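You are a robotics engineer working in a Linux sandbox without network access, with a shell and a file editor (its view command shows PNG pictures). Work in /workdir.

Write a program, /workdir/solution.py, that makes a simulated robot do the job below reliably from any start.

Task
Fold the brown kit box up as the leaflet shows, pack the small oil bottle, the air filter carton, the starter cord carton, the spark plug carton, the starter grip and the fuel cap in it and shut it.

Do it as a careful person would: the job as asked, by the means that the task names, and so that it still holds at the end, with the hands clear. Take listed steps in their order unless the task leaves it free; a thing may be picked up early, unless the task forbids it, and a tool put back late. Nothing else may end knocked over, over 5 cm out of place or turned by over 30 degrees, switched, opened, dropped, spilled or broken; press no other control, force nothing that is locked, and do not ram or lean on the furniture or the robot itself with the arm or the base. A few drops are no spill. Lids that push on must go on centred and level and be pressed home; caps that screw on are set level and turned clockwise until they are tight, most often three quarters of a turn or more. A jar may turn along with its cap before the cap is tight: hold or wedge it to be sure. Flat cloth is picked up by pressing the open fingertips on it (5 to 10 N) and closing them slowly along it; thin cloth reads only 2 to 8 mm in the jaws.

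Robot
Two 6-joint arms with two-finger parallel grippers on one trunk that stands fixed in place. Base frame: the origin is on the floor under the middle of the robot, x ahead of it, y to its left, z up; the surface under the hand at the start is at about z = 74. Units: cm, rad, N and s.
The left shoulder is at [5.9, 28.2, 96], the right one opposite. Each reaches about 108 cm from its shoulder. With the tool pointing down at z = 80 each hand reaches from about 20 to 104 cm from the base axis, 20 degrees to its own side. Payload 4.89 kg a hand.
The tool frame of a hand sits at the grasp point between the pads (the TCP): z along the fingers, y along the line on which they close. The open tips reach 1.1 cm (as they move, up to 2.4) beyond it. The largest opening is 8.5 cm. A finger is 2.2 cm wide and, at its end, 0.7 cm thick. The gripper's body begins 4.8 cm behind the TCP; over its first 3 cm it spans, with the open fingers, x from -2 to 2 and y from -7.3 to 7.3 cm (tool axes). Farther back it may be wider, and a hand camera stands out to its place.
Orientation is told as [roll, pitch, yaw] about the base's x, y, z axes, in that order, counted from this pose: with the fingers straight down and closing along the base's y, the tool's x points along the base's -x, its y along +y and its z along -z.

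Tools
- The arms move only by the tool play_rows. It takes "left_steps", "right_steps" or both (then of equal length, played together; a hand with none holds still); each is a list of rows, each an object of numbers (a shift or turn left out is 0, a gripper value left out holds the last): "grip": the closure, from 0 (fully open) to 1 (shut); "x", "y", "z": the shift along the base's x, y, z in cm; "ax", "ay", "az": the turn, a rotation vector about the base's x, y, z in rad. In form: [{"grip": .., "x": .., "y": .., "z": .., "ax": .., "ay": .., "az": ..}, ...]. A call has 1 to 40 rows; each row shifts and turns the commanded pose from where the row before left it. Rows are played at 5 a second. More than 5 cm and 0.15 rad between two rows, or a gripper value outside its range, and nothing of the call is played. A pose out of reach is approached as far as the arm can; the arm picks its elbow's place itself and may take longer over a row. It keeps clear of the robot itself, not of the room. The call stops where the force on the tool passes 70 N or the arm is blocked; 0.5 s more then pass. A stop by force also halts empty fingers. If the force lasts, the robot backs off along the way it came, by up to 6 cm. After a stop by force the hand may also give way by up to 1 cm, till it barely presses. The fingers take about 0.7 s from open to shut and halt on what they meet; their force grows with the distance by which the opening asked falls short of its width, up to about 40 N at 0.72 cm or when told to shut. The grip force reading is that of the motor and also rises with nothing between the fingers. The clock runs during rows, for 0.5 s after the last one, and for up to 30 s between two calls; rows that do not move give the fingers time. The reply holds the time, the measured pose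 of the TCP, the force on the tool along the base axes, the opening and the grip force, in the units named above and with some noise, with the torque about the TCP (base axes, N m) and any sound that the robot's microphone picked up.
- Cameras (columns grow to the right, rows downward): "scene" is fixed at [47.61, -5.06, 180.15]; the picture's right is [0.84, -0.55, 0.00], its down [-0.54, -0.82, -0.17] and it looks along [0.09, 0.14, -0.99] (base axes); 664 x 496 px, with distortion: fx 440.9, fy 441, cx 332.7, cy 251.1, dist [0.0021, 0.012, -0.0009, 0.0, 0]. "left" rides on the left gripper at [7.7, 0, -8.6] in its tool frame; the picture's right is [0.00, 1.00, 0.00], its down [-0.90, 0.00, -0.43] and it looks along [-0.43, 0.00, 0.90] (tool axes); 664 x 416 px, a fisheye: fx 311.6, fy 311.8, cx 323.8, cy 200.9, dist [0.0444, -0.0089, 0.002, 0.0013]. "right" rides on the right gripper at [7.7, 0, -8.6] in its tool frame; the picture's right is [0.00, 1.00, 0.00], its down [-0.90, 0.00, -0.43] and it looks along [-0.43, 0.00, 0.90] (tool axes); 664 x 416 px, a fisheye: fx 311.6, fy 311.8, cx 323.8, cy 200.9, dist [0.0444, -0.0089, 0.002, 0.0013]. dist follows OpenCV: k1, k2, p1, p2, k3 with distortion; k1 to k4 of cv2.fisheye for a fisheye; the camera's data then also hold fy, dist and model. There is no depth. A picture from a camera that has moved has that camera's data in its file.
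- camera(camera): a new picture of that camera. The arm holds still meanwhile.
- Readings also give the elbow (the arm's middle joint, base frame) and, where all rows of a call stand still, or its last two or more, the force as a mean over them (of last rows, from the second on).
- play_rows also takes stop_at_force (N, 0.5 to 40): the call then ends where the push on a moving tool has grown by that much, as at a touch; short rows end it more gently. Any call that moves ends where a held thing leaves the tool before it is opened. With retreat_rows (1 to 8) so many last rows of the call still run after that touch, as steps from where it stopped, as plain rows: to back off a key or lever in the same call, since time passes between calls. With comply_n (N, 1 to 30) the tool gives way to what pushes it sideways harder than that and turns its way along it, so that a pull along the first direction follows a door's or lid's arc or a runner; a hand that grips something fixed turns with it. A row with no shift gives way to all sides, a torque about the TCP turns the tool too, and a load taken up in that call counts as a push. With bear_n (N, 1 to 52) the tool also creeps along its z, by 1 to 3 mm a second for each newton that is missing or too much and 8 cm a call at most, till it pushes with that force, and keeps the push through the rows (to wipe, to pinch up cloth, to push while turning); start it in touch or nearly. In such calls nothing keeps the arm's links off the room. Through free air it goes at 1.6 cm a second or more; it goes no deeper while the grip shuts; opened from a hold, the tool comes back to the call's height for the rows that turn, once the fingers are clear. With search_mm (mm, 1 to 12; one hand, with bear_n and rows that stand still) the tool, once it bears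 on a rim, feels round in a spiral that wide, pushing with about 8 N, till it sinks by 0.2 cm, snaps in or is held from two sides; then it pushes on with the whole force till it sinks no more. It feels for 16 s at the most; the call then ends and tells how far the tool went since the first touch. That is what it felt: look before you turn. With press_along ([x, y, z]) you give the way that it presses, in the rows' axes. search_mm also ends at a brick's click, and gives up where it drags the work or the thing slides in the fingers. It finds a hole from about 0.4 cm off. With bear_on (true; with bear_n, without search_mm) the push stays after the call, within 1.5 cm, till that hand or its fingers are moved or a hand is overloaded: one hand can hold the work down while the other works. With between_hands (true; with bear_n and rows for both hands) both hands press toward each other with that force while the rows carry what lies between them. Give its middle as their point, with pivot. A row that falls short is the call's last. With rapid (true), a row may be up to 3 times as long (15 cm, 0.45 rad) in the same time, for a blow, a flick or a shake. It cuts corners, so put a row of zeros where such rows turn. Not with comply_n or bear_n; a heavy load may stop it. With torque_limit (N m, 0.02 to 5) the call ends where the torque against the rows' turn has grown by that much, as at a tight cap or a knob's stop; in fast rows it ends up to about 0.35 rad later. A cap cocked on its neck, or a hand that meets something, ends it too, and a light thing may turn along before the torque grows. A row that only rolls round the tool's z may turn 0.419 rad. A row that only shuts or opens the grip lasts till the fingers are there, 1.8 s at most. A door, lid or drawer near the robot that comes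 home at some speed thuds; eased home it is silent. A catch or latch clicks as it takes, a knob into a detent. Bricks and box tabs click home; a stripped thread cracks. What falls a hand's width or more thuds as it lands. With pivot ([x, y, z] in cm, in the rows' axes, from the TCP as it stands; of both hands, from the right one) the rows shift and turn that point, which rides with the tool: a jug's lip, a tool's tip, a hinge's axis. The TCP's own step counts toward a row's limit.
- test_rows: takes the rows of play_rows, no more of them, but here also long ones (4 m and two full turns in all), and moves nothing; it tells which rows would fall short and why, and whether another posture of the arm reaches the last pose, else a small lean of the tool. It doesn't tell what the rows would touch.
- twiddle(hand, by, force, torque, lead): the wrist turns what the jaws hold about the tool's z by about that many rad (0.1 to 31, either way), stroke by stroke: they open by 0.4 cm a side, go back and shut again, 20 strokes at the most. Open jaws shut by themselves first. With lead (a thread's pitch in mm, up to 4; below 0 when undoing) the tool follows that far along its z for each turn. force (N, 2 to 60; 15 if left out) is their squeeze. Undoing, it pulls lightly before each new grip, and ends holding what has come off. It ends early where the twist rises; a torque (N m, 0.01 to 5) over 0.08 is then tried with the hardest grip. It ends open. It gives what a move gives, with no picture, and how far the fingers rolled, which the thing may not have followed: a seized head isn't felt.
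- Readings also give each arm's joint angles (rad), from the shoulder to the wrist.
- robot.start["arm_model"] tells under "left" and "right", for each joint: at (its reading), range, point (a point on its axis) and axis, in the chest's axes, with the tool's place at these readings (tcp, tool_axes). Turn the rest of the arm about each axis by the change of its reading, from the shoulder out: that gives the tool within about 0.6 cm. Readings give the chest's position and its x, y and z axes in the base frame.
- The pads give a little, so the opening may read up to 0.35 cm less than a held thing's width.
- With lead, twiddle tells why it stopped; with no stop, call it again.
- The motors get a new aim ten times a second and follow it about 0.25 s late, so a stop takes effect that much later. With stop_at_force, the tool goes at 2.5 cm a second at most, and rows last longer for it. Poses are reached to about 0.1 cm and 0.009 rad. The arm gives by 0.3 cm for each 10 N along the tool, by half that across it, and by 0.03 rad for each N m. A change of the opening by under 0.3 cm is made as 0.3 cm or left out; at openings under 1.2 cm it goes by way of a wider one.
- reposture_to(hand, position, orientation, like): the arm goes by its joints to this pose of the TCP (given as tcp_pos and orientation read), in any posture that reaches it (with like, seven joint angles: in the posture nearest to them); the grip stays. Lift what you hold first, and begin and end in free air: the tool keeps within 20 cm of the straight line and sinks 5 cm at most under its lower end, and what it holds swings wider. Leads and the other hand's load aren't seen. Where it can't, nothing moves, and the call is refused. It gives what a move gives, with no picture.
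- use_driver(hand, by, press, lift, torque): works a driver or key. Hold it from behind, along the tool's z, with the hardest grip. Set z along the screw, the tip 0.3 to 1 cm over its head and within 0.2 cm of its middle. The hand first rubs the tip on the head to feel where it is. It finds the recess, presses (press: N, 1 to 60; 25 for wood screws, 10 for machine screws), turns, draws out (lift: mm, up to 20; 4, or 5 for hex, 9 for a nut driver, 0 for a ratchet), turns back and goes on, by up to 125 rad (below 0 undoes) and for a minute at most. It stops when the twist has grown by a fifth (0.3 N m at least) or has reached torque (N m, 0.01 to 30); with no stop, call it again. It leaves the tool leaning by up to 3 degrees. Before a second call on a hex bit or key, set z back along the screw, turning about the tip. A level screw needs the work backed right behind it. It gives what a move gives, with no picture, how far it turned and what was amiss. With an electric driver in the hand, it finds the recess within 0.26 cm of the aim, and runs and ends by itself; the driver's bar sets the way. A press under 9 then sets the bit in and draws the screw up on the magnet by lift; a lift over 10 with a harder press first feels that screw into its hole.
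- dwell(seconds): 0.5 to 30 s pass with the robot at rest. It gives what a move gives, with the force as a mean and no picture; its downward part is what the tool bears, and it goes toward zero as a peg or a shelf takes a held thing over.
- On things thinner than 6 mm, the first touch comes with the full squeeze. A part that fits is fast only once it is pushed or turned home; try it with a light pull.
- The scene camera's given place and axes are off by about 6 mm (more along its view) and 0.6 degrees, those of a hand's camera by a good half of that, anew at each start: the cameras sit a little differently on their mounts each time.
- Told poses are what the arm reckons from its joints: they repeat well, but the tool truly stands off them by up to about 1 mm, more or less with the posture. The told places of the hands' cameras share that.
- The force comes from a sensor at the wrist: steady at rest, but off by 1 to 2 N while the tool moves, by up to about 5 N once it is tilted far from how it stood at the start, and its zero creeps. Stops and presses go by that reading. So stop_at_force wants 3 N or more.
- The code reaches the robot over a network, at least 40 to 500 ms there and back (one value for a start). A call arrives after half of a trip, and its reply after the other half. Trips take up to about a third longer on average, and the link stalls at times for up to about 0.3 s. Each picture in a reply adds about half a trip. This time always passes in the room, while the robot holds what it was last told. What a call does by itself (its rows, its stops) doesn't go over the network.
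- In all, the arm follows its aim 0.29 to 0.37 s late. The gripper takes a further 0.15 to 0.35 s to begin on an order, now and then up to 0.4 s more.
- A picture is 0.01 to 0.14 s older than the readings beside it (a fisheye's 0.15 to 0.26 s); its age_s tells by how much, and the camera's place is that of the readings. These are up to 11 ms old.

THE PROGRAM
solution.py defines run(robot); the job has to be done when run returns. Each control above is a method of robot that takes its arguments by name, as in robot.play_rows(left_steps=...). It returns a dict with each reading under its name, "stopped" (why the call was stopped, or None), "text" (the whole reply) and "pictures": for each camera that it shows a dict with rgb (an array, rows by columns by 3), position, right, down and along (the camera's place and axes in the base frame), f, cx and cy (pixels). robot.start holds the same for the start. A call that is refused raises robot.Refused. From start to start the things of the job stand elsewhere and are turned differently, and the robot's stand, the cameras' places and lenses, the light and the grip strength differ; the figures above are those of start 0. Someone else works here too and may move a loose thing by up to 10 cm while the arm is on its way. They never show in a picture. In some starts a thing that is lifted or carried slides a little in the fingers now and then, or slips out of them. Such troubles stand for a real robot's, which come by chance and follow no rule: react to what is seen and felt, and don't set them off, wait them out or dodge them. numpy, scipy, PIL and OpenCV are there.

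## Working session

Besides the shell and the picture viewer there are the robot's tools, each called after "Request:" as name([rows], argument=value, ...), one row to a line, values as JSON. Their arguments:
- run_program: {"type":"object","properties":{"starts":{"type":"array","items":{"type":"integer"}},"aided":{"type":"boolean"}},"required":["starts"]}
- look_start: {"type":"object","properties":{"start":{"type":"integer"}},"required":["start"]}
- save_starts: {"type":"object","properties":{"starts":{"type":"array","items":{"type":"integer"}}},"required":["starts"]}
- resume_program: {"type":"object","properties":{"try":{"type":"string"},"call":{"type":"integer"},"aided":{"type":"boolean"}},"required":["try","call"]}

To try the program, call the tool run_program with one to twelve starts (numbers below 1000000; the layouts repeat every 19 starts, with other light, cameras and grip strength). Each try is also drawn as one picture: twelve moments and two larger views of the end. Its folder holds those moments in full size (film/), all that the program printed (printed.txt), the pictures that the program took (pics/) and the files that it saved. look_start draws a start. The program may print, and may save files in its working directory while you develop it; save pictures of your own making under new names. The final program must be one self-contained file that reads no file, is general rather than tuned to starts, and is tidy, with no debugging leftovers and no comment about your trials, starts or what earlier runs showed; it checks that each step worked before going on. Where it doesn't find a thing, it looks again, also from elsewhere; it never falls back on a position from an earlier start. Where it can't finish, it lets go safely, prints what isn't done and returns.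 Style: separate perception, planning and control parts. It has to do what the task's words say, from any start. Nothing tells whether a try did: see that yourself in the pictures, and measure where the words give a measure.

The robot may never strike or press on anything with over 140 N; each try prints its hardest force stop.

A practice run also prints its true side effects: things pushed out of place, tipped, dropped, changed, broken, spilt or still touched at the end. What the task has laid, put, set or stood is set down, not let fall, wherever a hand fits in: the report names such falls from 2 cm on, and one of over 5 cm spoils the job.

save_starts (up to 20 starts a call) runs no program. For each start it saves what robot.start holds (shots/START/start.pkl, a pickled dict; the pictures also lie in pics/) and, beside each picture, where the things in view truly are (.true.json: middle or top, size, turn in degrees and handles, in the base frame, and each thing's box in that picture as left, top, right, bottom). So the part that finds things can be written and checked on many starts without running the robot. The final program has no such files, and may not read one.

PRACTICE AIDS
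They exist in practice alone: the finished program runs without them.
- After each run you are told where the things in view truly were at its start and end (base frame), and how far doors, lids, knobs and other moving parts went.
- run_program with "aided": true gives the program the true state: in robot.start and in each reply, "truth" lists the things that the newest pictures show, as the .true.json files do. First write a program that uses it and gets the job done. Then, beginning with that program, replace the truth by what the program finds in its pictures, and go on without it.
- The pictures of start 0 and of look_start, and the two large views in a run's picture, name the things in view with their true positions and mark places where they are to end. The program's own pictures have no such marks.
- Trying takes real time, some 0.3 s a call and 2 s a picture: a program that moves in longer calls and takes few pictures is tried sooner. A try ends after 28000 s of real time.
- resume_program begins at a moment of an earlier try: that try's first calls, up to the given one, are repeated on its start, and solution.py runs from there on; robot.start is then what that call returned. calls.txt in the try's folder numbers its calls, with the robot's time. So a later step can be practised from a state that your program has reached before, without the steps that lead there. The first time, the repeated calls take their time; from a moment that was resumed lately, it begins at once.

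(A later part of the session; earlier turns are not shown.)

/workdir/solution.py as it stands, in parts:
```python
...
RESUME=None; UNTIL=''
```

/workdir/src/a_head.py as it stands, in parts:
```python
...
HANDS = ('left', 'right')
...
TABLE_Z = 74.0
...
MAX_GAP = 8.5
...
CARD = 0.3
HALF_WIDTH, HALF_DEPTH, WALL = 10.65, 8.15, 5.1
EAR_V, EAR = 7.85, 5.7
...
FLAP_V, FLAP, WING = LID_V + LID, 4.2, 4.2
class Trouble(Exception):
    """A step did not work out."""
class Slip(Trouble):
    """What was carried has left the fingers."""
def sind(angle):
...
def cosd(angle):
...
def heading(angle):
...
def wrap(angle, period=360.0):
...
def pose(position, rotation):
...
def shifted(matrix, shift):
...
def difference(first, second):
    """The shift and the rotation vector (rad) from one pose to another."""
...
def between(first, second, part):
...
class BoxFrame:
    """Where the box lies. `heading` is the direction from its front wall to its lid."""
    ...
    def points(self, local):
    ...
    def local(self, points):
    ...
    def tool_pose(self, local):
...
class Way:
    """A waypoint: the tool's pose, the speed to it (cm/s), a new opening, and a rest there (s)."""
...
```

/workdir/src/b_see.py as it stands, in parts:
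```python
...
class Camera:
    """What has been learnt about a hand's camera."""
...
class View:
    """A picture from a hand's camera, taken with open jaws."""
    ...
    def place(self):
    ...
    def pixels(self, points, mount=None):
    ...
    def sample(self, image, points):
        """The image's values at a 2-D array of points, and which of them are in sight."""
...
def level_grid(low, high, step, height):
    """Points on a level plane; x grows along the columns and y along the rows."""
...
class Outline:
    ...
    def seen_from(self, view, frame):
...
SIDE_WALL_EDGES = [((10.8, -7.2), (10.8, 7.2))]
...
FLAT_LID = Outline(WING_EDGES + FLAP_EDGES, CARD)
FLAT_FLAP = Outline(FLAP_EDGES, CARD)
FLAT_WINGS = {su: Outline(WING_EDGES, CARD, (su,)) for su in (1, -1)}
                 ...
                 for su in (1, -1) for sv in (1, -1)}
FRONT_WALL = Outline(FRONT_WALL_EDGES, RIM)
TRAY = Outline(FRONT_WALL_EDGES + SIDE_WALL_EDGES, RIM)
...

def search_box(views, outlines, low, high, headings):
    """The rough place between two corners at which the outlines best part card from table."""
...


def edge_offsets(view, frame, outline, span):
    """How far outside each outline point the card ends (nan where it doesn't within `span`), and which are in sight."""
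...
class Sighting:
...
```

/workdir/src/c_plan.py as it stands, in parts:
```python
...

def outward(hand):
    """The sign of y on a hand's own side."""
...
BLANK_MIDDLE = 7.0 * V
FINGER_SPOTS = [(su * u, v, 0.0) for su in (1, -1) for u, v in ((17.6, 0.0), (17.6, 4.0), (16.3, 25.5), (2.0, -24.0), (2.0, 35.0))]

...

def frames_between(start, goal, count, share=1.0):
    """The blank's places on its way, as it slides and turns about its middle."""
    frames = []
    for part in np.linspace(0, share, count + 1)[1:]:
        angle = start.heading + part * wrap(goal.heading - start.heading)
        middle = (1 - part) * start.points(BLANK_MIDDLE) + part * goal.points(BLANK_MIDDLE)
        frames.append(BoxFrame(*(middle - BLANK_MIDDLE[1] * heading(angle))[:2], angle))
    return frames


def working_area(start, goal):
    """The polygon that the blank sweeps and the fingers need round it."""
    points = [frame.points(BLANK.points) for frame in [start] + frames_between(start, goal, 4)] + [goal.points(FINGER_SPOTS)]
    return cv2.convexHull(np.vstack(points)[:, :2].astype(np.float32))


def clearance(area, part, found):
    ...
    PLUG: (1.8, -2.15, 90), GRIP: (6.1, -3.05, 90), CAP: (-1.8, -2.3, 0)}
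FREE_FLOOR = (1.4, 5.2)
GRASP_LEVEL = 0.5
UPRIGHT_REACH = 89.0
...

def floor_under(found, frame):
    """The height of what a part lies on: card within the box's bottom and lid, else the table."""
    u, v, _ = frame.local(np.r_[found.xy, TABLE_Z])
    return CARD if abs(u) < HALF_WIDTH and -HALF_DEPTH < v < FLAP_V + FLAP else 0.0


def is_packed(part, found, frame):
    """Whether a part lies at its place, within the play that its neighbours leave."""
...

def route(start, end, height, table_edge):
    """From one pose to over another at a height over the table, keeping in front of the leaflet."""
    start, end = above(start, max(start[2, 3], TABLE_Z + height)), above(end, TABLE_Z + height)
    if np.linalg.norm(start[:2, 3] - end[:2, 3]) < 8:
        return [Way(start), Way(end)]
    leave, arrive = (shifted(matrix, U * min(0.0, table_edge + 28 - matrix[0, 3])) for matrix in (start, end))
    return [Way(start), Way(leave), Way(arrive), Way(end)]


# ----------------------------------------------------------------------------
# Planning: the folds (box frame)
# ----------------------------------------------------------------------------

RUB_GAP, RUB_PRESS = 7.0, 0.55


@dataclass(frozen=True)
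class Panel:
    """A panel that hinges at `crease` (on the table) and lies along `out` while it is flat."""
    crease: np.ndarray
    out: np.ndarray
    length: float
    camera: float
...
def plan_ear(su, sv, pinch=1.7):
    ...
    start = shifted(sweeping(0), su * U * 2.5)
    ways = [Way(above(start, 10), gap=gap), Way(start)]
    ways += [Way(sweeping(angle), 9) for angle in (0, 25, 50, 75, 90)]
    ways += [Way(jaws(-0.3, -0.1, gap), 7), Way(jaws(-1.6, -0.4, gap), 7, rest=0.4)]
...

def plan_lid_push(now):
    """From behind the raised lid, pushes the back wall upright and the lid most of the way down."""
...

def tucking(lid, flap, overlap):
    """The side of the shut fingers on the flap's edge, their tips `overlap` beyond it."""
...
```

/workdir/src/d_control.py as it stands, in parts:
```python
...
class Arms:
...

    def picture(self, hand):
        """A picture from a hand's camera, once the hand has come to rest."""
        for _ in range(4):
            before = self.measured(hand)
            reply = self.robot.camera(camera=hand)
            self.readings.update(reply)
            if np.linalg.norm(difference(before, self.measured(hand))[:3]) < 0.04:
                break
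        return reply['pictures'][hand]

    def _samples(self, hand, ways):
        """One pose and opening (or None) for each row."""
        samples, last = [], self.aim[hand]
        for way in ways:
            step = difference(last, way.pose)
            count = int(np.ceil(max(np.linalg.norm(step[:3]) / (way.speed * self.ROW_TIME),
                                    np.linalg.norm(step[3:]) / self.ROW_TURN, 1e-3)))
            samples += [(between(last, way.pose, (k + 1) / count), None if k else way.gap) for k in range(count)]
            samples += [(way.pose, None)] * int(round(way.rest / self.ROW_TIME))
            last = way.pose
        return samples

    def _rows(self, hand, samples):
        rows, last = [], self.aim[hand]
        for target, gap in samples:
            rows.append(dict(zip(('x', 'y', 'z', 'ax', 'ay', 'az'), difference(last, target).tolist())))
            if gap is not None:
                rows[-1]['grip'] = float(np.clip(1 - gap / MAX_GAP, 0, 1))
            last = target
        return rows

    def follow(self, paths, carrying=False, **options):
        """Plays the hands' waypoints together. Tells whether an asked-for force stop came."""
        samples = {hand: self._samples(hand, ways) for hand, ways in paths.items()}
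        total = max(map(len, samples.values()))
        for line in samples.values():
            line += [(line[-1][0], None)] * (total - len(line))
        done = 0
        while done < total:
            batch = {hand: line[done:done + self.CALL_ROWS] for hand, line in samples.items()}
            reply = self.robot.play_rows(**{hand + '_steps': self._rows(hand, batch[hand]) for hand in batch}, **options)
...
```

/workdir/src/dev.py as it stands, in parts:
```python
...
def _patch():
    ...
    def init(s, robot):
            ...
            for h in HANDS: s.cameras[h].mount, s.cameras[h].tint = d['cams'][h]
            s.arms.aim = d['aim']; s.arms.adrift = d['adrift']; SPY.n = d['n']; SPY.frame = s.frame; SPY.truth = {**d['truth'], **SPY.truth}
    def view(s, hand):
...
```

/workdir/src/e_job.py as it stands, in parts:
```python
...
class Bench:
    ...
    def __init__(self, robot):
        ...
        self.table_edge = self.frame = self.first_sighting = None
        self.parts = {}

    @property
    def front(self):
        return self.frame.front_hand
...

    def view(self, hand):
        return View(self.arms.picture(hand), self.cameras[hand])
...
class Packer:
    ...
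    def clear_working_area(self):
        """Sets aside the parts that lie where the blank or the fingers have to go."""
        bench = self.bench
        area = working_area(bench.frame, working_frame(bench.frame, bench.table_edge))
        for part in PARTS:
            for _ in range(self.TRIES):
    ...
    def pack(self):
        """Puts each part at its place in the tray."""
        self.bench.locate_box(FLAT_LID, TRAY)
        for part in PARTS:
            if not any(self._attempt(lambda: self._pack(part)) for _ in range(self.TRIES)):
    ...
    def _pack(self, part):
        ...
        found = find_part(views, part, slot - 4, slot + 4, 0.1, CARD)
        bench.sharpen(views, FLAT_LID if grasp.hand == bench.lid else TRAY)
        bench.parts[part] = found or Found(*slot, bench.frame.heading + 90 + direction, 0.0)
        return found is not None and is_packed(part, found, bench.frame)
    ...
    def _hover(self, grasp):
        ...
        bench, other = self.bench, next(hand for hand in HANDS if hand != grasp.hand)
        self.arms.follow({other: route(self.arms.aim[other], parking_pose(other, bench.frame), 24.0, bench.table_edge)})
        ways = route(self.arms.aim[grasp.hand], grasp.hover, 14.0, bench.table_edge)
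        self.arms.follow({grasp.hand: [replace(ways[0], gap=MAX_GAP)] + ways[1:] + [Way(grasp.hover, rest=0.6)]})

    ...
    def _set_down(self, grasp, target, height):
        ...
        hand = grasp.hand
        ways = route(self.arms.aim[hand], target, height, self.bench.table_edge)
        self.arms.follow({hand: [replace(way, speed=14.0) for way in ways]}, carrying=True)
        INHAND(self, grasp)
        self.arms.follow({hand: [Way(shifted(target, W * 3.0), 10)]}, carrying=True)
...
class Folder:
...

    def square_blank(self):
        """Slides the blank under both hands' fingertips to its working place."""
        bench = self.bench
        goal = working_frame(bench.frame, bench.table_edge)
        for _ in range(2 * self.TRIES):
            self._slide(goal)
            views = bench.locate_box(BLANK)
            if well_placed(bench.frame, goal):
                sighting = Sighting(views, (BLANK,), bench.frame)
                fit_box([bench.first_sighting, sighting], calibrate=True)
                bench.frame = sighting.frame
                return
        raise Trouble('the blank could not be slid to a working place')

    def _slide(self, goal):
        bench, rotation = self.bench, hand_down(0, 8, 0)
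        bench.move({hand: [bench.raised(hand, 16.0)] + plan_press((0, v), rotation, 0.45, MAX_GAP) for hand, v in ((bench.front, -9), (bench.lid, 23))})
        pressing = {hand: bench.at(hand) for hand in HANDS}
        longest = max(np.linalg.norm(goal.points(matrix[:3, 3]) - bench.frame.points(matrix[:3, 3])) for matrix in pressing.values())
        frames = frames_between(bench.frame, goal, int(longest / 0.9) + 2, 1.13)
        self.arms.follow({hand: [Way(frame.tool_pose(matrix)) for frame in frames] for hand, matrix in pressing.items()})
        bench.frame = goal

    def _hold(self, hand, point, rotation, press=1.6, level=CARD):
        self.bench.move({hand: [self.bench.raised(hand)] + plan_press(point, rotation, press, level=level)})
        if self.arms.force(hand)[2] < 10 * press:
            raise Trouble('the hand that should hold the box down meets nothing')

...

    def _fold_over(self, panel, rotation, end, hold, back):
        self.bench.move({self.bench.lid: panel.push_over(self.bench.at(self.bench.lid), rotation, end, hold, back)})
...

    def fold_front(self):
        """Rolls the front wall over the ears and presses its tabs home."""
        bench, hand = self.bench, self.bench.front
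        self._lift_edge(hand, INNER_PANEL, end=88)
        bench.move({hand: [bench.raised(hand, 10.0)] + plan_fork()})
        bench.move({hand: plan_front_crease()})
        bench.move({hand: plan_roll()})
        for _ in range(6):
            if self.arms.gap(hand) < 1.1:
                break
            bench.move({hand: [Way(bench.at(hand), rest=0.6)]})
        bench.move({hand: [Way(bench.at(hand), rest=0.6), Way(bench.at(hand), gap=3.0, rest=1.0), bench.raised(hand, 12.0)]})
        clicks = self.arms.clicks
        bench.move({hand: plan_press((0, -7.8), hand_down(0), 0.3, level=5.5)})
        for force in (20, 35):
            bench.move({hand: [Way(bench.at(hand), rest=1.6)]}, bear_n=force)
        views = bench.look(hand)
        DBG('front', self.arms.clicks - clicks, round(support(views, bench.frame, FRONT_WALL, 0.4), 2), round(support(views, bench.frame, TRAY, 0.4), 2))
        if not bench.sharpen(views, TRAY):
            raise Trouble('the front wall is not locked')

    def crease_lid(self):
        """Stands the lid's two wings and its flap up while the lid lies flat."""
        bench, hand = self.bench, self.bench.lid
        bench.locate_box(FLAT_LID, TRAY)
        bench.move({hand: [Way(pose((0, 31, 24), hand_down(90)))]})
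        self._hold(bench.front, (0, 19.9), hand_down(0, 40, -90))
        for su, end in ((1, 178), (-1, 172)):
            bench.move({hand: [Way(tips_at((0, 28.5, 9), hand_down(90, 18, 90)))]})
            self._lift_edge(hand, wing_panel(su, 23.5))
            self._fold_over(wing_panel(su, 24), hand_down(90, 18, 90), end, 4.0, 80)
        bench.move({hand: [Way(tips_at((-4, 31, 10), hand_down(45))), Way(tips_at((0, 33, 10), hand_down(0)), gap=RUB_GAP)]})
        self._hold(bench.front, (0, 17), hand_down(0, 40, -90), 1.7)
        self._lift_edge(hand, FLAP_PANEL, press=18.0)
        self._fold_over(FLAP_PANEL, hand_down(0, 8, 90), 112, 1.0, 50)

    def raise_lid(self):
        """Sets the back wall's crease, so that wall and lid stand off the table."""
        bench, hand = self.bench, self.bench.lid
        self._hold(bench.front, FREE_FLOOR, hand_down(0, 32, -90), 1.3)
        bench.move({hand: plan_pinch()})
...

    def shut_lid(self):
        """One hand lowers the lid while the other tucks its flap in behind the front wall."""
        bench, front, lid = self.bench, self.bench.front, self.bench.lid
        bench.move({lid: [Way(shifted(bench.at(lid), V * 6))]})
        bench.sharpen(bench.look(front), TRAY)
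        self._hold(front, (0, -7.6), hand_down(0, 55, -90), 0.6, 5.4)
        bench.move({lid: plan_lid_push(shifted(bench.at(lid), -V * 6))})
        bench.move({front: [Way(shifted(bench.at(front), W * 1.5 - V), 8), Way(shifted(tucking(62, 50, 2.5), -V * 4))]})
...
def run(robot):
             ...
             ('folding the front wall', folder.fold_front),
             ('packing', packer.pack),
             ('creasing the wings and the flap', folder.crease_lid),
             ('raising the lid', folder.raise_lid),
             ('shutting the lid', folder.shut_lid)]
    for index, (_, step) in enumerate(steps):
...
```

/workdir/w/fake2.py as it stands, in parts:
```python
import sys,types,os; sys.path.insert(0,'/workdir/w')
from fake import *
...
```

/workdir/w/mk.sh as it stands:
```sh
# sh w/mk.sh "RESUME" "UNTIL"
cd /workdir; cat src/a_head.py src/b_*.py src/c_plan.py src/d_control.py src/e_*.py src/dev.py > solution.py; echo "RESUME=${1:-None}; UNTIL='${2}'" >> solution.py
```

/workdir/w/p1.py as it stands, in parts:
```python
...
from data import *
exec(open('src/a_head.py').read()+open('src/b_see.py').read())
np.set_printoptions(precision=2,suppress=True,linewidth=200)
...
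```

```bash
cd /workdir; cat > /tmp/ed.py <<'EOF'
import re,sys
def sub(f,a,b,n=1):
    s=open('/workdir/src/'+f).read()
    assert s.count(a)>=1,(f,a[:60]); assert n!=1 or s.count(a)==1,(f,a[:60],s.count(a))
    open('/workdir/src/'+f,'w').write(s.replace(a,b))
def cut(f,a,b,new):
    """replace from marker a up to (not including) marker b"""
    s=open('/workdir/src/'+f).read(); i=s.index(a); j=s.index(b,i+1) if b else len(s)
    open('/workdir/src/'+f,'w').write(s[:i]+new+s[j:])
EOF
cp /tmp/ed.py w/ed.py; cat > /tmp/e1.py <<'EOF'
import sys; sys.path.insert(0,'/workdir/w')
from ed import *
cut('d_control.py','    def picture(self',None,'''    def picture(self, hand):
        """A picture from a hand's camera, once the hand has come to rest in free air."""
        for _ in range(4):
            before = self.measured(hand)
            reply = self.robot.camera(camera=hand)
            self.readings.update(reply)
            if np.linalg.norm(difference(before, self.measured(hand))[:3]) < 0.04:
                break
        self.aim[hand] = self.measured(hand)
        return reply['pictures'][hand]

    def follow(self, paths, carrying=False, **options):
        """Plays the hands' waypoints together. Tells whether an asked-for force stop came."""
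        lines = {hand: self._samples(hand, ways) for hand, ways in paths.items()}
        while any(lines.values()):
            length = max(map(len, lines.values()))
            lines = {hand: line + [(line[-1][0], None)] * (length - len(line)) for hand, line in lines.items()}
            stop = self._play({hand: line[:self.CALL_ROWS] for hand, line in lines.items()}, options)
            if stop is None:
                self.aim.update({hand: line[:self.CALL_ROWS][-1][0] for hand, line in lines.items()})
                lines = {hand: line[self.CALL_ROWS:] for hand, line in lines.items()}
                continue
            intended, self.aim, self.adrift = self.aim, {hand: self.measured(hand) for hand in HANDS}, set(HANDS)
            if 'stop_at_force' in options and 'as was asked' in stop:
                return True
            if 'left the tool' not in stop:
                raise Trouble(stop)
            if carrying:
                raise Slip(stop)
            row = int(re.search(r'row (\\d+)', stop).group(1))
            lines = {hand: self._rejoined(hand, lines.get(hand, [(intended[hand], None)] * row), row) for hand in HANDS}
        for hand in paths:
            if 'bear_n' in options:
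                self.adrift.add(hand)
                self.aim[hand] = shifted(self.measured(hand), -self.GIVE * self.force(hand))
            elif hand in self.adrift and np.linalg.norm(self.force(hand)) < 2.0:
                self.adrift.remove(hand)
                self.aim[hand] = self.measured(hand)
        return False

    def _play(self, lines, options):
        """One call of the robot. Returns why it ended early, or None."""
        reply = self.robot.play_rows(**{hand + '_steps': self._rows(hand, line) for hand, line in lines.items()}, **options)
        self.readings.update(reply)
        notes = reply['text'].splitlines()
        self.clicks += sum(note.count('click') for note in notes if note.startswith('heard'))
        return reply['stopped'] or next((note for note in notes if 'out of reach' in note), None)

    def _samples(self, hand, ways):
        """One pose and opening (or None) for each row."""
        samples, last = [], self.aim[hand]
        for way in ways:
            line = []
            for target in wrist_turn(last, way.pose):
                step = difference(last, target)
                count = int(np.ceil(max(np.linalg.norm(step[:3]) / (way.speed * self.ROW_TIME),
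                                        np.linalg.norm(step[3:]) / self.ROW_TURN, 1e-3)))
                line += [between(last, target, (k + 1) / count) for k in range(count)]
                last = target
            line += [last] * int(round(way.rest / self.ROW_TIME))
            samples += [(line[0], way.gap)] + [(matrix, None) for matrix in line[1:]]
        return samples

    def _rows(self, hand, samples):
        rows, last = [], self.aim[hand]
        for target, gap in samples:
            rows.append(dict(zip(('x', 'y', 'z', 'ax', 'ay', 'az'), difference(last, target).tolist())))
            if gap is not None:
                rows[-1]['grip'] = float(np.clip(1 - gap / MAX_GAP, 0, 1))
            last = target
        return rows

    def _rejoined(self, hand, line, done):
        """What is left of a path after a harmless stop, from where the hand stands."""
        gaps = [gap for _, gap in line[:done] if gap is not None]
        return self._samples(hand, [Way(line[done - 1][0], gap=gaps[-1] if gaps else None)]) + line[done:]
''')
sub('c_plan.py','def outward(hand):','''def wrist_turn(start, end):
    """The poses on the way to `end`; the wrist's stop bars any turn in which the camera passes the robot's forward direction."""
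    first, last = (np.degrees(np.arctan2(matrix[1, 0], matrix[0, 0])) % 360 for matrix in (start, end))
    if abs(last - first) < 170:
        return [end]
    return [pose((start[:3, 3] + end[:3, 3]) / 2, hand_down((first + last) / 2)), end]


def outward(hand):''')
sub('c_plan.py','''    ways = [Way(above(start, 10), gap=gap), Way(start)]
    ways += [Way(sweeping(angle), 9) for angle in (0, 25, 50, 75, 90)]''','''    ways = [Way(above(start, 10), gap=0.0, rest=0.4), Way(start), Way(start, gap=gap, rest=0.4)]
    ways += [Way(sweeping(angle), 9) for angle in (0, 25, 50, 75, 90)]''')
cut('b_see.py','FLAT_FLAP =','FRONT_WALL =','''STANDING_SIDES = {su: Outline(SIDE_WALL_EDGES, RIM, (su,)) for su in (1, -1)}
STANDING_WINGS = {su: Outline([((9.9, 19.5), (9.9, 25.5))], WING, (su,), 0.5) for su in (1, -1)}
STANDING_FLAP = Outline([((8.0, 30.9), (0, 30.9))], 3.7)
''')
sub('b_see.py','def search_box(','''def open_ears(su, sv):
    """The top edge of an ear that isn't folded in, at each angle at which it may stand."""
    return [Outline([[(11.1 + length * sind(angle), sv * (EAR_V + length * cosd(angle))) for length in (1.0, 3.4)][::sv]], RIM - 0.2, (su,), 0.3)
            for angle in range(0, 50, 12)]


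def search_box(''')
cut('b_see.py','def search_box(','def edge_offsets(','''def warmth_contrast(views, grid):
    """How much warmer than its surroundings each point of a grid looks, over all views."""
    total, weight = np.zeros(grid.shape[:2], np.float32), np.full(grid.shape[:2], 0.5, np.float32)
    for view in views:
        warmth, seen = view.sample(view.warmth, grid)
        seen = seen.astype(np.float32)
        around = cv2.GaussianBlur(warmth * seen, (0, 0), 5) / (cv2.GaussianBlur(seen, (0, 0), 5) + 1e-6)
        total += np.clip(warmth - around, -0.08, 0.08) * seen
        weight += seen
    return total / weight


def search_box(views, outlines, low, high, headings):
    """The rough place between two corners at which the outlines best part card from table."""
    step, reach = 0.5, 36.0
    contrasts = [warmth_contrast(views, level_grid(np.subtract(low, reach), np.add(high, reach), step, outline.height)) for outline in outlines]
    best = (-np.inf, None)
    for angle in headings:
        scores = 0.0
        for outline, contrast in zip(outlines, contrasts):
            kernel = np.zeros((int(2 * reach / step) + 1,) * 2, np.float32)
            for offset in (-1.2, -0.6, 0.6, 1.2):
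                cells = BoxFrame(reach, reach, angle).points(outline.points + offset * outline.normals) / step
                np.add.at(kernel, tuple(np.round(cells[:, 1::-1]).astype(int).T), -np.sign(offset))
            scores = scores + cv2.matchTemplate(contrast, kernel, cv2.TM_CCORR)
        _, score, _, (column, row) = cv2.minMaxLoc(scores)
        if score > best[0]:
            best = (score, BoxFrame(low[0] + column * step, low[1] + row * step, angle))
    return best[1]


''')
EOF
python /tmp/e1.py; cat > w/meta.py <<'EOF'
import pickle,glob,os,sys,types,numpy as np,cv2
def sol():
    src=''.join(open('/workdir/src/'+f).read() for f in sorted(os.listdir('/workdir/src')) if f[1]=='_')
    m=types.ModuleType('sol'); sys.modules['sol']=m; exec(src,m.__dict__); return m
m=sol(); np.set_printoptions(precision=2,suppress=True,linewidth=200)
def metas(pat):
    for d in sorted(glob.glob('/workdir/runs/'+pat)):
        if not os.path.exists(d+'/meta.pkl'): continue
        f=open(d+'/meta.pkl','rb')
        while True:
            try: k=pickle.load(f)
            except EOFError: break
            k['run']=os.path.basename(d); yield k
def rgb(k): return cv2.imdecode(k['png'],1)
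def view(k):
    c=m.Camera(); c.mount,c.tint=k['mount'],k['tint']; return m.View({**k['pic'],'rgb':rgb(k)},c)
def frame(k): return m.BoxFrame(*k['frame'])
def tframe(k): b=k['truth']['brown kit box']; return m.BoxFrame(b['centre'][0],b['centre'][1],b['yaw']+90)
def ang(k): return {(''.join(w[0] for w in n.split()) if ' ' in n else n):round(t['now']) for n,t in k['truth'].items() if 'now' in t}
def grid(ims,n,f='/workdir/w/r.png',s=1):
    ims=[cv2.resize(i,None,fx=s,fy=s,interpolation=cv2.INTER_AREA) for i in ims]
    while len(ims)%n: ims.append(ims[0]*0)
    cv2.imwrite(f,np.vstack([np.hstack(ims[k:k+n]) for k in range(0,len(ims),n)])[:,:,::-1])
EOF
cat > /tmp/t1.py <<'EOF'
import sys; sys.path.insert(0,'/workdir/w')
from meta import *
for k in metas('041_*'):
    if k['step'] not in('fold_ears','fold_sides'): continue
    v=view(k); f=tframe(k); sv=1 if k['hand']==f.lid_hand else -1; a=ang(k)
    print(k['run'],k['n'],sv,f.side,[[round(float(m.support([v],f,o,.4)),1) for o in m.open_ears(su,sv)] for su in(1,-1)],[round(float(m.support([v],f,m.STANDING_SIDES[su],.8)),1) for su in (1,-1)],{n:a[n] for n in a if n in(('lbe','rbe') if sv>0 else ('lfe','rfe'))+('ls','rs')})
EOF
python /tmp/t1.py
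```

```text
041_start0 57 1 1.0 [[0.0, 0.0, 0.0, 0.0, 0.2], [0.0, 0.0, 0.0, 0.0, 0.5]] [0.0, 0.0] {'rbe': 0, 'rs': 0, 'ls': 0}
041_start0 74 1 1.0 [[0.2, 0.6, 1.0, 0.0, 0.2], [0.2, 1.0, 1.0, 0.0, 0.0]] [0.0, 0.4] {'rbe': -24, 'rs': 87, 'ls': 85, 'lbe': -15}
041_start0 78 1 1.0 [[0.0, 0.0, 0.5, 0.6, 0.0], [0.0, 0.0, 0.0, 0.0, 0.0]] [0.0, 0.6] {'rbe': 86, 'rs': 86, 'ls': 85, 'lbe': 86}
041_start0 82 -1 1.0 [[0.1, 0.3, 0.9, 0.4, 0.2], [0.0, 1.0, 1.0, 0.3, 0.1]] [1.0, 1.0] {'lfe': -15, 'rs': 86, 'ls': 85, 'rfe': -24}
041_start0 86 -1 1.0 [[0.9, 0.7, 0.6, 0.6, 0.5], [0.0, 0.0, 0.0, 0.0, 0.0]] [1.0, 1.0] {'lfe': 86, 'rs': 87, 'ls': 83, 'rfe': -13}
041_start7 71 1 1.0 [[0.0, 0.0, 0.0, 0.0, 0.6], [0.0, 0.0, 0.0, 0.0, 0.3]] [0.0, 0.0] {'lbe': 0, 'ls': 0, 'rs': 0, 'rbe': 0}
041_start7 88 1 1.0 [[0.3, 0.2, 0.8, 0.2, 0.0], [0.0, 0.4, 1.0, 0.0, 0.0]] [0.4, 0.3] {'lbe': -30, 'ls': 88, 'rs': 87, 'rbe': -25}
041_start7 92 1 1.0 [[0.0, 0.0, 1.0, 0.3, 0.0], [0.0, 0.0, 0.0, 0.0, 0.0]] [0.4, 0.4] {'lbe': 86, 'ls': 88, 'rs': 87, 'rbe': 87}
041_start7 96 -1 1.0 [[0.2, 1.0, 0.9, 0.6, 0.5], [0.0, 0.1, 1.0, 1.0, 0.1]] [1.0, 1.0] {'rfe': -25, 'lfe': -30, 'ls': 88, 'rs': 87}
041_start7 100 -1 1.0 [[0.0, 0.0, 0.0, 0.3, 0.4], [0.1, 0.9, 1.0, 0.3, 0.0]] [1.0, 1.0] {'rfe': 87, 'lfe': -23, 'ls': 88, 'rs': 87}
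041_start9 35 1 1.0 [[0.0, 0.0, 0.0, 0.0, 0.5], [0.0, 0.0, 0.0, 0.0, 0.0]] [0.0, 0.0] {'rbe': 0, 'rs': 0, 'ls': 0}
041_start9 52 1 1.0 [[0.4, 0.9, 1.0, 0.3, 0.2], [0.0, 1.0, 1.0, 0.3, 0.0]] [0.3, 0.6] {'rbe': -23, 'rs': 87, 'ls': 86, 'lbe': -20}
```

```bash
cd /workdir; cat > /tmp/t2.py <<'EOF'
import sys; sys.path.insert(0,'/workdir/w')
from meta import *
ims=[]
for k in metas('041_start7'):
    if k['n'] not in (88,92,96,100): continue
    v=view(k); f=tframe(k); sv=1 if k['hand']==f.lid_hand else -1; im=rgb(k).copy()
    for su in (1,-1):
        for o in m.open_ears(su,sv)+[m.STANDING_SIDES[su]]:
            for p in v.pixels(f.points(o.seen_from(v,f)))[::2]: im[int(p[1]),int(p[0])]=(0,255,0)
    ims.append(im)
grid(ims,2)
EOF
python /tmp/t2.py
```

```text
(no output)
```

View /workdir/w/r.png

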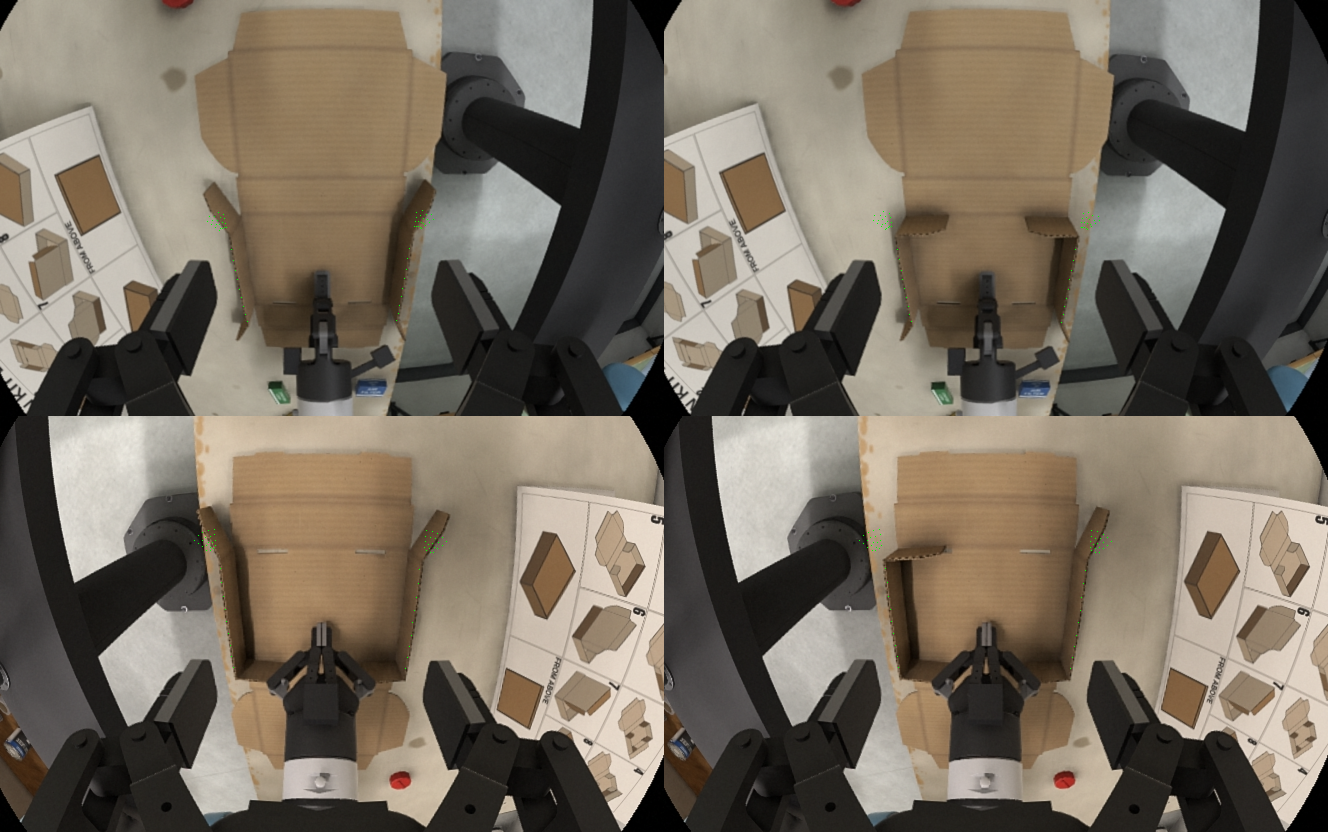

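```bash
cd /workdir; cat > /tmp/e1.py <<'EOF'
import sys; sys.path.insert(0,'/workdir/w')
from ed import *
cut('b_see.py','STANDING_SIDES =','FRONT_WALL =','')
cut('b_see.py','def open_ears(','def warmth_contrast(','')
s=open('/workdir/src/b_see.py').read()
s+='''

def card_share(view, frame, points):
    """The share of a 2-D array of points in the box frame at which the view shows card; 0 if they are out of sight."""
    table = view.camera.tint[0] - view.camera.tint[2]
    card = np.median(view.sample(view.warmth, frame.points(level_grid((-9, -7), (9, 7), 0.5, -TABLE_Z)))[0])
    warmth, seen = view.sample(view.warmth, frame.points(points))
    return float(np.mean(seen & (warmth > table + 0.55 * (card - table))))


def lies_open(view, frame, low, high, su=1):
    """Whether a panel still covers the patch of table between two corners that it covers when it is flat."""
    return card_share(view, frame, level_grid(low, high, 0.2, CARD - TABLE_Z) * [su, 1, 1]) > 0.7


def side_is_open(view, frame, su):
    return lies_open(view, frame, (13.5, 0.0), (15.3, 7.0), su)


def wing_is_open(view, frame, su):
    return lies_open(view, frame, (12.3, 20.0), (14.1, 25.5), su)


def flap_is_open(view, frame):
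    return lies_open(view, frame, (-7.0, 31.7), (7.0, 32.5))


def ear_is_open(view, frame, su, sv):
    """Whether card shows where an ear stands that is in line with its side wall or bent outward."""
    length, height = np.meshgrid(np.arange(1.5, 4.6, 0.25), np.arange(2.2, 3.9, 0.4))
    faces = [np.dstack([su * (HALF_WIDTH + 0.1 + length * sind(angle)), sv * (EAR_V + length * cosd(angle)), height]) for angle in range(0, 60, 7)]
    return max(card_share(view, frame, face) for face in faces) > 0.8
'''
open('/workdir/src/b_see.py','w').write(s)
EOF
python /tmp/e1.py; cat > /tmp/t1.py <<'EOF'
import sys; sys.path.insert(0,'/workdir/w')
from meta import *
cs=m.card_share; L=[]
def c2(*a): r=cs(*a); L.append(r); return r
m.card_share=c2
def val(f,*a): L.clear(); f(*a); return round(max(L),2)
for k in metas(sys.argv[1]):
    if k['step'] not in('fold_ears','fold_sides'): continue
    v=view(k); f=frame(k); sv=1 if k['hand']==f.lid_hand else -1; a=ang(k)
    print(k['run'],k['n'],sv,'ear',[val(m.ear_is_open,v,f,su,sv) for su in(1,-1)],'side',[val(m.side_is_open,v,f,su) for su in (1,-1)],'wing',[val(m.wing_is_open,v,f,su) for su in (1,-1)],val(m.flap_is_open,v,f),{n:a[n] for n in a if n in(('lbe','rbe') if sv>0 else ('lfe','rfe'))+('ls','rs')})
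EOF
python /tmp/t1.py '041_*'
```

```text
041_start0 57 1 ear [1.0, 1.0] side [0.23, 0.17] wing [1.0, 1.0] 1.0 {'rbe': 0, 'rs': 0, 'ls': 0}
041_start0 74 1 ear [1.0, 1.0] side [0.03, 0.01] wing [1.0, 1.0] 1.0 {'rbe': -24, 'rs': 87, 'ls': 85, 'lbe': -15}
041_start0 78 1 ear [0.26, 0.0] side [0.02, 0.0] wing [1.0, 1.0] 1.0 {'rbe': 86, 'rs': 86, 'ls': 85, 'lbe': 86}
041_start0 82 -1 ear [1.0, 1.0] side [0.06, 0.0] wing [1.0, 1.0] 0.01 {'lfe': -15, 'rs': 86, 'ls': 85, 'rfe': -24}
041_start0 86 -1 ear [1.0, 0.0] side [0.09, 0.0] wing [1.0, 0.99] 0.01 {'lfe': 86, 'rs': 87, 'ls': 83, 'rfe': -13}
041_start7 71 1 ear [1.0, 1.0] side [0.14, 0.14] wing [1.0, 1.0] 1.0 {'lbe': 0, 'ls': 0, 'rs': 0, 'rbe': 0}
041_start7 88 1 ear [1.0, 1.0] side [0.03, 0.03] wing [1.0, 1.0] 1.0 {'lbe': -30, 'ls': 88, 'rs': 87, 'rbe': -25}
041_start7 92 1 ear [0.15, 0.0] side [0.03, 0.0] wing [1.0, 1.0] 1.0 {'lbe': 86, 'ls': 88, 'rs': 87, 'rbe': 87}
041_start7 96 -1 ear [1.0, 1.0] side [0.07, 0.0] wing [0.96, 1.0] 0.0 {'rfe': -25, 'lfe': -30, 'ls': 88, 'rs': 87}
041_start7 100 -1 ear [0.29, 1.0] side [0.07, 0.0] wing [0.98, 1.0] 0.01 {'rfe': 87, 'lfe': -23, 'ls': 88, 'rs': 87}
041_start9 35 1 ear [1.0, 1.0] side [0.2, 0.29] wing [1.0, 1.0] 1.0 {'rbe': 0, 'rs': 0, 'ls': 0}
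041_start9 52 1 ear [1.0, 1.0] side [0.0, 0.0] wing [1.0, 1.0] 1.0 {'rbe': -23, 'rs': 87, 'ls': 86, 'lbe': -20}
```

```bash
cd /workdir; cat > /tmp/e1.py <<'EOF'
import sys; sys.path.insert(0,'/workdir/w')
from ed import *
sub('b_see.py','''    """The share of a 2-D array of points in the box frame at which the view shows card; 0 if they are out of sight."""''','''    """The share of a 2-D array of points in the box frame, as far as they are in sight, at which the view shows card."""''')
sub('b_see.py','''    return float(np.mean(seen & (warmth > table + 0.55 * (card - table))))''','''    return np.sum(seen & (warmth > table + 0.55 * (card - table))) / max(seen.sum(), 0.2 * seen.size)''')
cut('c_plan.py','def frames_between(','def working_area(','''def frames_between(start, goal, count, share=1.0):
    """The blank's places on a share of its way, as it slides and turns about its middle."""
    frames = []
    for part in np.linspace(0, share, count + 1)[1:]:
        angle = start.heading + part * wrap(goal.heading - start.heading)
        middle = (1 - part) * start.points(BLANK_MIDDLE) + part * goal.points(BLANK_MIDDLE)
        frames.append(BoxFrame(*(middle - BLANK_MIDDLE[1] * heading(angle))[:2], angle))
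    return frames


def travel(start, end):
    """How far the two spots by which the blank is slid move from one of its places to another."""
    return (end.points(SLIDE_SPOTS) - start.points(SLIDE_SPOTS)).ravel()


''')
sub('c_plan.py','FINGER_SPOTS = [','SLIDE_SPOTS = [(0.0, -9.0, 0.0), (0.0, 23.0, 0.0)]\nFINGER_SPOTS = [')
sub('c_plan.py','FREE_FLOOR = (1.4, 5.2)\n','')
cut('c_plan.py','def floor_under(','def is_packed(','''def floor_under(found, frame):
    """The height of what a part lies on: card within the box's bottom, else the table."""
    u, v, _ = frame.local(np.r_[found.xy, TABLE_Z])
    return CARD if abs(u) < HALF_WIDTH and abs(v) < HALF_DEPTH else 0.0


''')
cut('c_plan.py','def route(','''

# ---''','''def route(start, end, height, table_edge):
    """Poses from one place to over another at a height over the table, keeping in front of the leaflet."""
    start, end = above(start, max(start[2, 3], TABLE_Z + height)), above(end, TABLE_Z + height)
    if np.linalg.norm(start[:2, 3] - end[:2, 3]) < 8:
        return [start, end]
    leave, arrive = (shifted(matrix, U * min(0.0, table_edge + 28 - matrix[0, 3])) for matrix in (start, end))
    return [start, leave, *wrist_turn(leave, arrive), end]


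def over_lid(poses, frame):
    """A route in short stages, lifted where it passes the raised lid."""
    stages = poses[:1]
    for start, end in zip(poses, poses[1:]):
        count = int(np.linalg.norm(difference(start, end)[:3]) / 4.0) + 1
        stages += [between(start, end, (k + 1) / count) for k in range(count)]

    def lowest(matrix):
        u, v, _ = frame.local(matrix[:3, 3])
        return TABLE_Z + 21.5 - 1.5 * np.hypot(max(abs(u) - 15.5, 0), max(abs(v - 22.0) - 9.0, 0))

    return [above(matrix, max(matrix[2, 3], lowest(matrix))) for matrix in stages]
''')
cut('c_plan.py','def plan_lid_push(','def tucking(','''def plan_lid_push():
    """Reaches under the raised lid from behind, pushes the back wall upright and the lid most of the way down."""
    start = closing(22, 0, 14, 50, 5.0)
    ways = [Way(pose((0, 33, 24), hand_down(45)), gap=5.0), Way(shifted(start, V * 7 + W * 5)), Way(shifted(start, V * 3)), Way(start, 10)]
    ways += [Way(closing(36, 0, 12.5, 50, 5.0), 10), Way(closing(50, 3, 12, 50), 10, gap=8.3)]
    ways += [Way(closing(*stage), 10) for stage in ((62, 4, 12, 48), (76, 5, 12, 45), (90, 5, 12, 45),
                                                    (90, 15, 11.5, 45), (90, 25, 10, 45), (90, 36, 8.5, 45))]
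    return ways + [Way(straddling(lid), 5) for lid in (50, 56, 62)]


''')
f='e_job.py'
sub(f,'''        self.parts = {}

''','''        self.parts = {}
        self.lid_raised = False

''')
sub(f,'''    def view(self, hand):''','''    def route(self, hand, end, height, speed=22.0):
        """Waypoints in the base frame from where a hand is to over a pose, round the leaflet and over the lid."""
        poses = route(self.arms.aim[hand], end, height, self.table_edge)
        return [Way(matrix, speed) for matrix in (over_lid(poses, self.frame) if self.lid_raised else poses)]

    def view(self, hand):''')
sub(f,'self.bench.locate_box(FLAT_LID, TRAY)\n        for part','self.bench.locate_box(TRAY)\n        for part')
sub(f,'        bench.sharpen(views, FLAT_LID if grasp.hand == bench.lid else TRAY)\n','        bench.sharpen(views, TRAY)\n')
sub(f,'''        self.arms.follow({other: route(self.arms.aim[other], parking_pose(other, bench.frame), 24.0, bench.table_edge)})
        ways = route(self.arms.aim[grasp.hand], grasp.hover, 14.0, bench.table_edge)
''','''        self.arms.follow({other: bench.route(other, parking_pose(other, bench.frame), 24.0)})
        ways = bench.route(grasp.hand, grasp.hover, 14.0)
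''')
sub(f,'''        ways = route(self.arms.aim[hand], target, height, self.bench.table_edge)
        self.arms.follow({hand: [replace(way, speed=14.0) for way in ways]}, carrying=True)
''','''        self.arms.follow({hand: self.bench.route(hand, target, height, 14.0)}, carrying=True)
''')
cut(f,'    def square_blank(','    def _hold(','''    def square_blank(self):
        """Slides the blank under both hands' fingertips to its working place. It lags behind them, so they go farther."""
        bench, lead = self.bench, 1.2
        goal = working_frame(bench.frame, bench.table_edge)
        for _ in range(2 * self.TRIES):
            start = bench.frame
            self._slide(goal, lead)
            views = bench.locate_box(BLANK)
            if well_placed(bench.frame, goal):
                sighting = Sighting(views, (BLANK,), bench.frame)
                fit_box([bench.first_sighting, sighting], calibrate=True)
                bench.frame = sighting.frame
                return
            asked, made = travel(start, goal), travel(start, bench.frame)
            DBG('slide', lead, (asked @ made) / (asked @ asked) / lead)
            lead = np.clip(lead * (asked @ asked) / max(asked @ made, 0.1), 1.0, 2.0)
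        raise Trouble('the blank could not be slid to a working place')

    def _slide(self, goal, lead):
        bench, rotation = self.bench, hand_down(0, 8, 0)
        bench.move({hand: [bench.raised(hand, 16.0)] + plan_press(spot[:2], rotation, 0.65, MAX_GAP)
                    for hand, spot in zip((bench.front, bench.lid), SLIDE_SPOTS)})
        frames = frames_between(bench.frame, goal, int(lead * abs(travel(bench.frame, goal)).max() / 0.9) + 2, lead)
        self.arms.follow({hand: [Way(frame.tool_pose(bench.at(hand))) for frame in frames] for hand in HANDS})
        bench.frame = goal

''')
cut(f,'    def _fold_over(','    def fold_front(','''    def _stand_up(self, lifted, pushed, rotation, end, hold, back, press=15.0):
        """Lifts a flat panel's edge at one place and pushes the panel over at another, so that it stays standing."""
        bench = self.bench
        self._lift_edge(bench.lid, lifted, press)
        bench.move({bench.lid: pushed.push_over(bench.at(bench.lid), rotation, end, hold, back)})

    def _fold_until_done(self, name, hand, fold, is_open, outline, sides=(1, -1), shift=(0.0, 0.0, 0.0)):
        """Folds a panel on each side, looks at them and folds again those that are still open."""
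        for _ in range(self.TRIES):
            for su in sides:
                fold(su)
            views = self.bench.look(hand, shift=shift)
            self.bench.sharpen(views, outline)
            sides = [su for su in sides if is_open(views[0], self.bench.frame, su)]
            DBG('open', name, sides)
            if not sides:
                return
        raise Trouble(f'{name} does not stay folded')

    def fold_sides(self):
        """Stands both side walls up."""
        bench, rotation = self.bench, hand_down(90, 18, 90)

        def fold(su):
            bench.move({bench.lid: [Way(tips_at((0, 6, 9), rotation))]})
            self._stand_up(side_panel(su, 1.5), side_panel(su, 2.3), rotation, 165, 4.0, 75)
            bench.move({bench.lid: [Way(tips_at((0, 6, 9), rotation))]})

        self._hold(bench.front, (0, -1), hand_down(0, 40, -90))
        bench.sharpen(bench.look(bench.lid), BLANK)
        self._fold_until_done('a side wall', bench.lid, fold, side_is_open, FLAT_LID, shift=-4 * V)

    def fold_ears(self):
        """Turns the back ears in, then the front ones."""
        bench = self.bench
        self._fold_ears(bench.lid, 1, FLAT_LID)
        bench.move({bench.front: [bench.raised(bench.front, 12.0), Way(tips_at((0, -16, 16), hand_down(-90)))]})
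        self._hold(bench.lid, (0, 2.3), hand_down(90, 26, 90))
        bench.sharpen(bench.look(bench.front), FLAT_FRONT)
        self._fold_ears(bench.front, -1, FLAT_FRONT)

    def _fold_ears(self, hand, sv, outline):
        self._fold_until_done('an ear', hand, lambda su: self.bench.move({hand: plan_ear(su, sv)}),
                              lambda view, frame, su: ear_is_open(view, frame, su, sv), outline)

''')
cut(f,'    def fold_front(','    def shut_lid(','''    def fold_front(self):
        """Rolls the front wall over the ears and presses its tabs home."""
        bench, hand = self.bench, self.bench.front
        self._grip_inner_wall()
        bench.move({hand: plan_front_crease()})
        for _ in range(self.TRIES):
            clicks = self.arms.clicks
            self._roll_front()
            views = bench.look(hand)
            DBG('front', self.arms.clicks - clicks, round(support(views, bench.frame, FRONT_WALL, 0.4), 2), round(support(views, bench.frame, TRAY, 0.4), 2))
            if self.arms.clicks > clicks and support(views, bench.frame, FRONT_WALL, 0.4) > 0.6:
                return
        raise Trouble('the front wall does not lock')

    def _grip_inner_wall(self):
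        bench, hand = self.bench, self.bench.front
        for _ in range(self.TRIES):
            self._lift_edge(hand, INNER_PANEL, end=88)
            bench.move({hand: [bench.raised(hand, 10.0)] + plan_fork()})
            if self._holds_card(hand):
                return
            bench.move({hand: plan_fork()[1::-1]})
        raise Trouble('the inner wall could not be gripped')

    def _holds_card(self, hand):
        return self.arms.gap(hand) > 0.12

    def _roll_front(self):
        bench, hand = self.bench, self.bench.front
        bench.move({hand: plan_roll()})
        for _ in range(6):
            if self.arms.gap(hand) < 1.1:
                break
            bench.move({hand: [Way(bench.at(hand), rest=0.6)]})
        bench.move({hand: [Way(bench.at(hand), rest=0.6), Way(bench.at(hand), gap=3.0, rest=1.0), bench.raised(hand, 12.0)]})
        bench.move({hand: plan_press((0, -7.8), hand_down(0), 0.3, level=5.5)})
        for force in (20, 35):
            bench.move({hand: [Way(bench.at(hand), rest=1.6)]}, bear_n=force)

    def crease_lid(self):
        """Stands the lid's two wings and its flap up while the lid lies flat."""
        bench, hand, rotation = self.bench, self.bench.lid, hand_down(90, 18, 90)

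        def fold_wing(su):
            bench.move({hand: [Way(tips_at((0, 28.5, 9), rotation))]})
            self._stand_up(wing_panel(su, 23.5), wing_panel(su, 24), rotation, 175 + 3 * su, 4.0, 80)
            bench.move({hand: [Way(tips_at((0, 28.5, 9), rotation))]})

        def fold_flap(_):
            bench.move({hand: [Way(tips_at((0, 33, 10), hand_down(0)), gap=RUB_GAP)]})
            self._stand_up(FLAP_PANEL, FLAP_PANEL, hand_down(0, 8, 90), 112, 1.0, 50, press=18.0)

        bench.locate_box(FLAT_LID, TRAY)
        bench.move({hand: [Way(pose((0, 31, 24), hand_down(90)))]})
        self._hold(bench.front, (0, 19.9), hand_down(0, 40, -90))
        self._fold_until_done('a wing', hand, fold_wing, wing_is_open, FLAT_FLAP, shift=5 * V, steady=False)
        self._hold(bench.front, (0, 17), hand_down(0, 40, -90), 1.7)
        self._fold_until_done('the flap', hand, fold_flap, lambda view, frame, _: flap_is_open(view, frame), None, (1,), 5 * V)

    def raise_lid(self):
        """Sets the back wall's crease, so that wall and lid stand off the table."""
        bench, hand = self.bench, self.bench.lid
        self._hold(bench.front, (0, 2), hand_down(0, 32, -90), 1.3)
        for _ in range(self.TRIES):
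            bench.move({hand: plan_pinch()})
            if self._holds_card(hand):
                bench.move({hand: plan_back_crease()})
                bench.lid_raised = True
                return
            bench.move({hand: plan_pinch()[1::-1]})
        raise Trouble('the flap could not be gripped')

''')
sub(f,''', FLAT_FLAP, shift=5 * V, steady=False)''',''', shift=5 * V)''')
sub(f,'''flap_is_open(view, frame), None, (1,), 5 * V)''','''flap_is_open(view, frame), (1,), 5 * V)''')
sub(f,'is_open, outline, sides','is_open, sides')
sub(f,'''            views = self.bench.look(hand, shift=shift)
            self.bench.sharpen(views, outline)
            sides = [su for su in sides if is_open(views[0], self.bench.frame, su)]
''','''            view, = self.bench.look(hand, shift=shift)
            sides = [su for su in sides if is_open(view, self.bench.frame, su)]
''')
sub(f,'side_is_open, FLAT_LID, shift','side_is_open, shift')
sub(f,'''        bench.sharpen(bench.look(bench.front), FLAT_FRONT)
''','')
sub(f,'''        self._fold_until_done('an ear', hand, lambda su: self.bench.move({hand: plan_ear(su, sv)}),
                              lambda view, frame, su: ear_is_open(view, frame, su, sv), outline)''','''        bench = self.bench
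        bench.sharpen(bench.look(hand), outline)
        self._fold_until_done('an ear', hand, lambda su: bench.move({hand: plan_ear(su, sv)}), lambda view, frame, su: ear_is_open(view, frame, su, sv))''')
sub(f,'''        bench.move({lid: [Way(shifted(bench.at(lid), V * 6))]})
        bench.sharpen(bench.look(front), TRAY)
''','''        bench.locate_box(TRAY)
''')
sub(f,'plan_lid_push(shifted(bench.at(lid), -V * 6))','plan_lid_push()')
sub(f,'''             ('packing', packer.pack),
''','')
sub(f,'''             ('shutting the lid',''','''             ('packing', packer.pack),
             ('shutting the lid',''')
sub('dev.py',"s.arms.aim = d['aim'];","s.lid_raised = RESUME[1] in ('pack', 'shut_lid'); s.arms.aim = d['aim'];")
EOF
python /tmp/e1.py; sed -i 's/^    m.support=.*/    m.support=lambda *a:1.; m.card_share=lambda *a:0.; m.Arms.clicks=property(lambda s:f.n,lambda s,v:None)/' w/fake2.py; time python w/fake2.py 0 4 6 7 9 15
```

```text
0 calls 223 t 556 ['old_front1446/oll_front1468/_play1061:c3.4', 'The box is folded, packed and shut.']
4 calls 234 t 582 ['old_front1446/oll_front1468/_play1061:c3.4', 'The box is folded, packed and shut.']
6 calls 212 t 532 ['old_front1446/oll_front1468/_play1061:c3.4', 'The box is folded, packed and shut.']
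7 calls 234 t 572 ['old_front1446/oll_front1468/_play1061:c3.4', 'The box is folded, packed and shut.']
9 calls 223 t 558 ['old_front1446/oll_front1468/_play1061:c3.4', 'The box is folded, packed and shut.']
15 calls 212 t 538 ['old_front1446/oll_front1468/_play1061:c3.4', 'The box is folded, packed and shut.']
real	0m12.133s
user	0m12.265s
sys	0m0.044s
```

```bash
cd /workdir; python w/fake2.py 1 2 3 5 8 10 11 12 13 14 16 17 18 | sed "s/'old_front[0-9]*\/oll_front[0-9]*\/_play[0-9]*:c3.[45]', //"; sh w/mk.sh; nproc
```

```text
1 calls 212 t 537 ['The box is folded, packed and shut.']
2 calls 213 t 538 ['The box is folded, packed and shut.']
3 calls 201 t 508 ['The box is folded, packed and shut.']
5 calls 201 t 513 ['The box is folded, packed and shut.']
8 calls 223 t 552 ['The box is folded, packed and shut.']
10 calls 223 t 554 ['The box is folded, packed and shut.']
11 calls 234 t 584 ['The box is folded, packed and shut.']
12 calls 223 t 555 ['The box is folded, packed and shut.']
13 calls 201 t 513 ['The box is folded, packed and shut.']
14 calls 212 t 538 ['The box is folded, packed and shut.']
16 calls 223 t 556 ['The box is folded, packed and shut.']
17 calls 223 t 553 ['The box is folded, packed and shut.']
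18 calls 201 t 515 ['The box is folded, packed and shut.']
2
```

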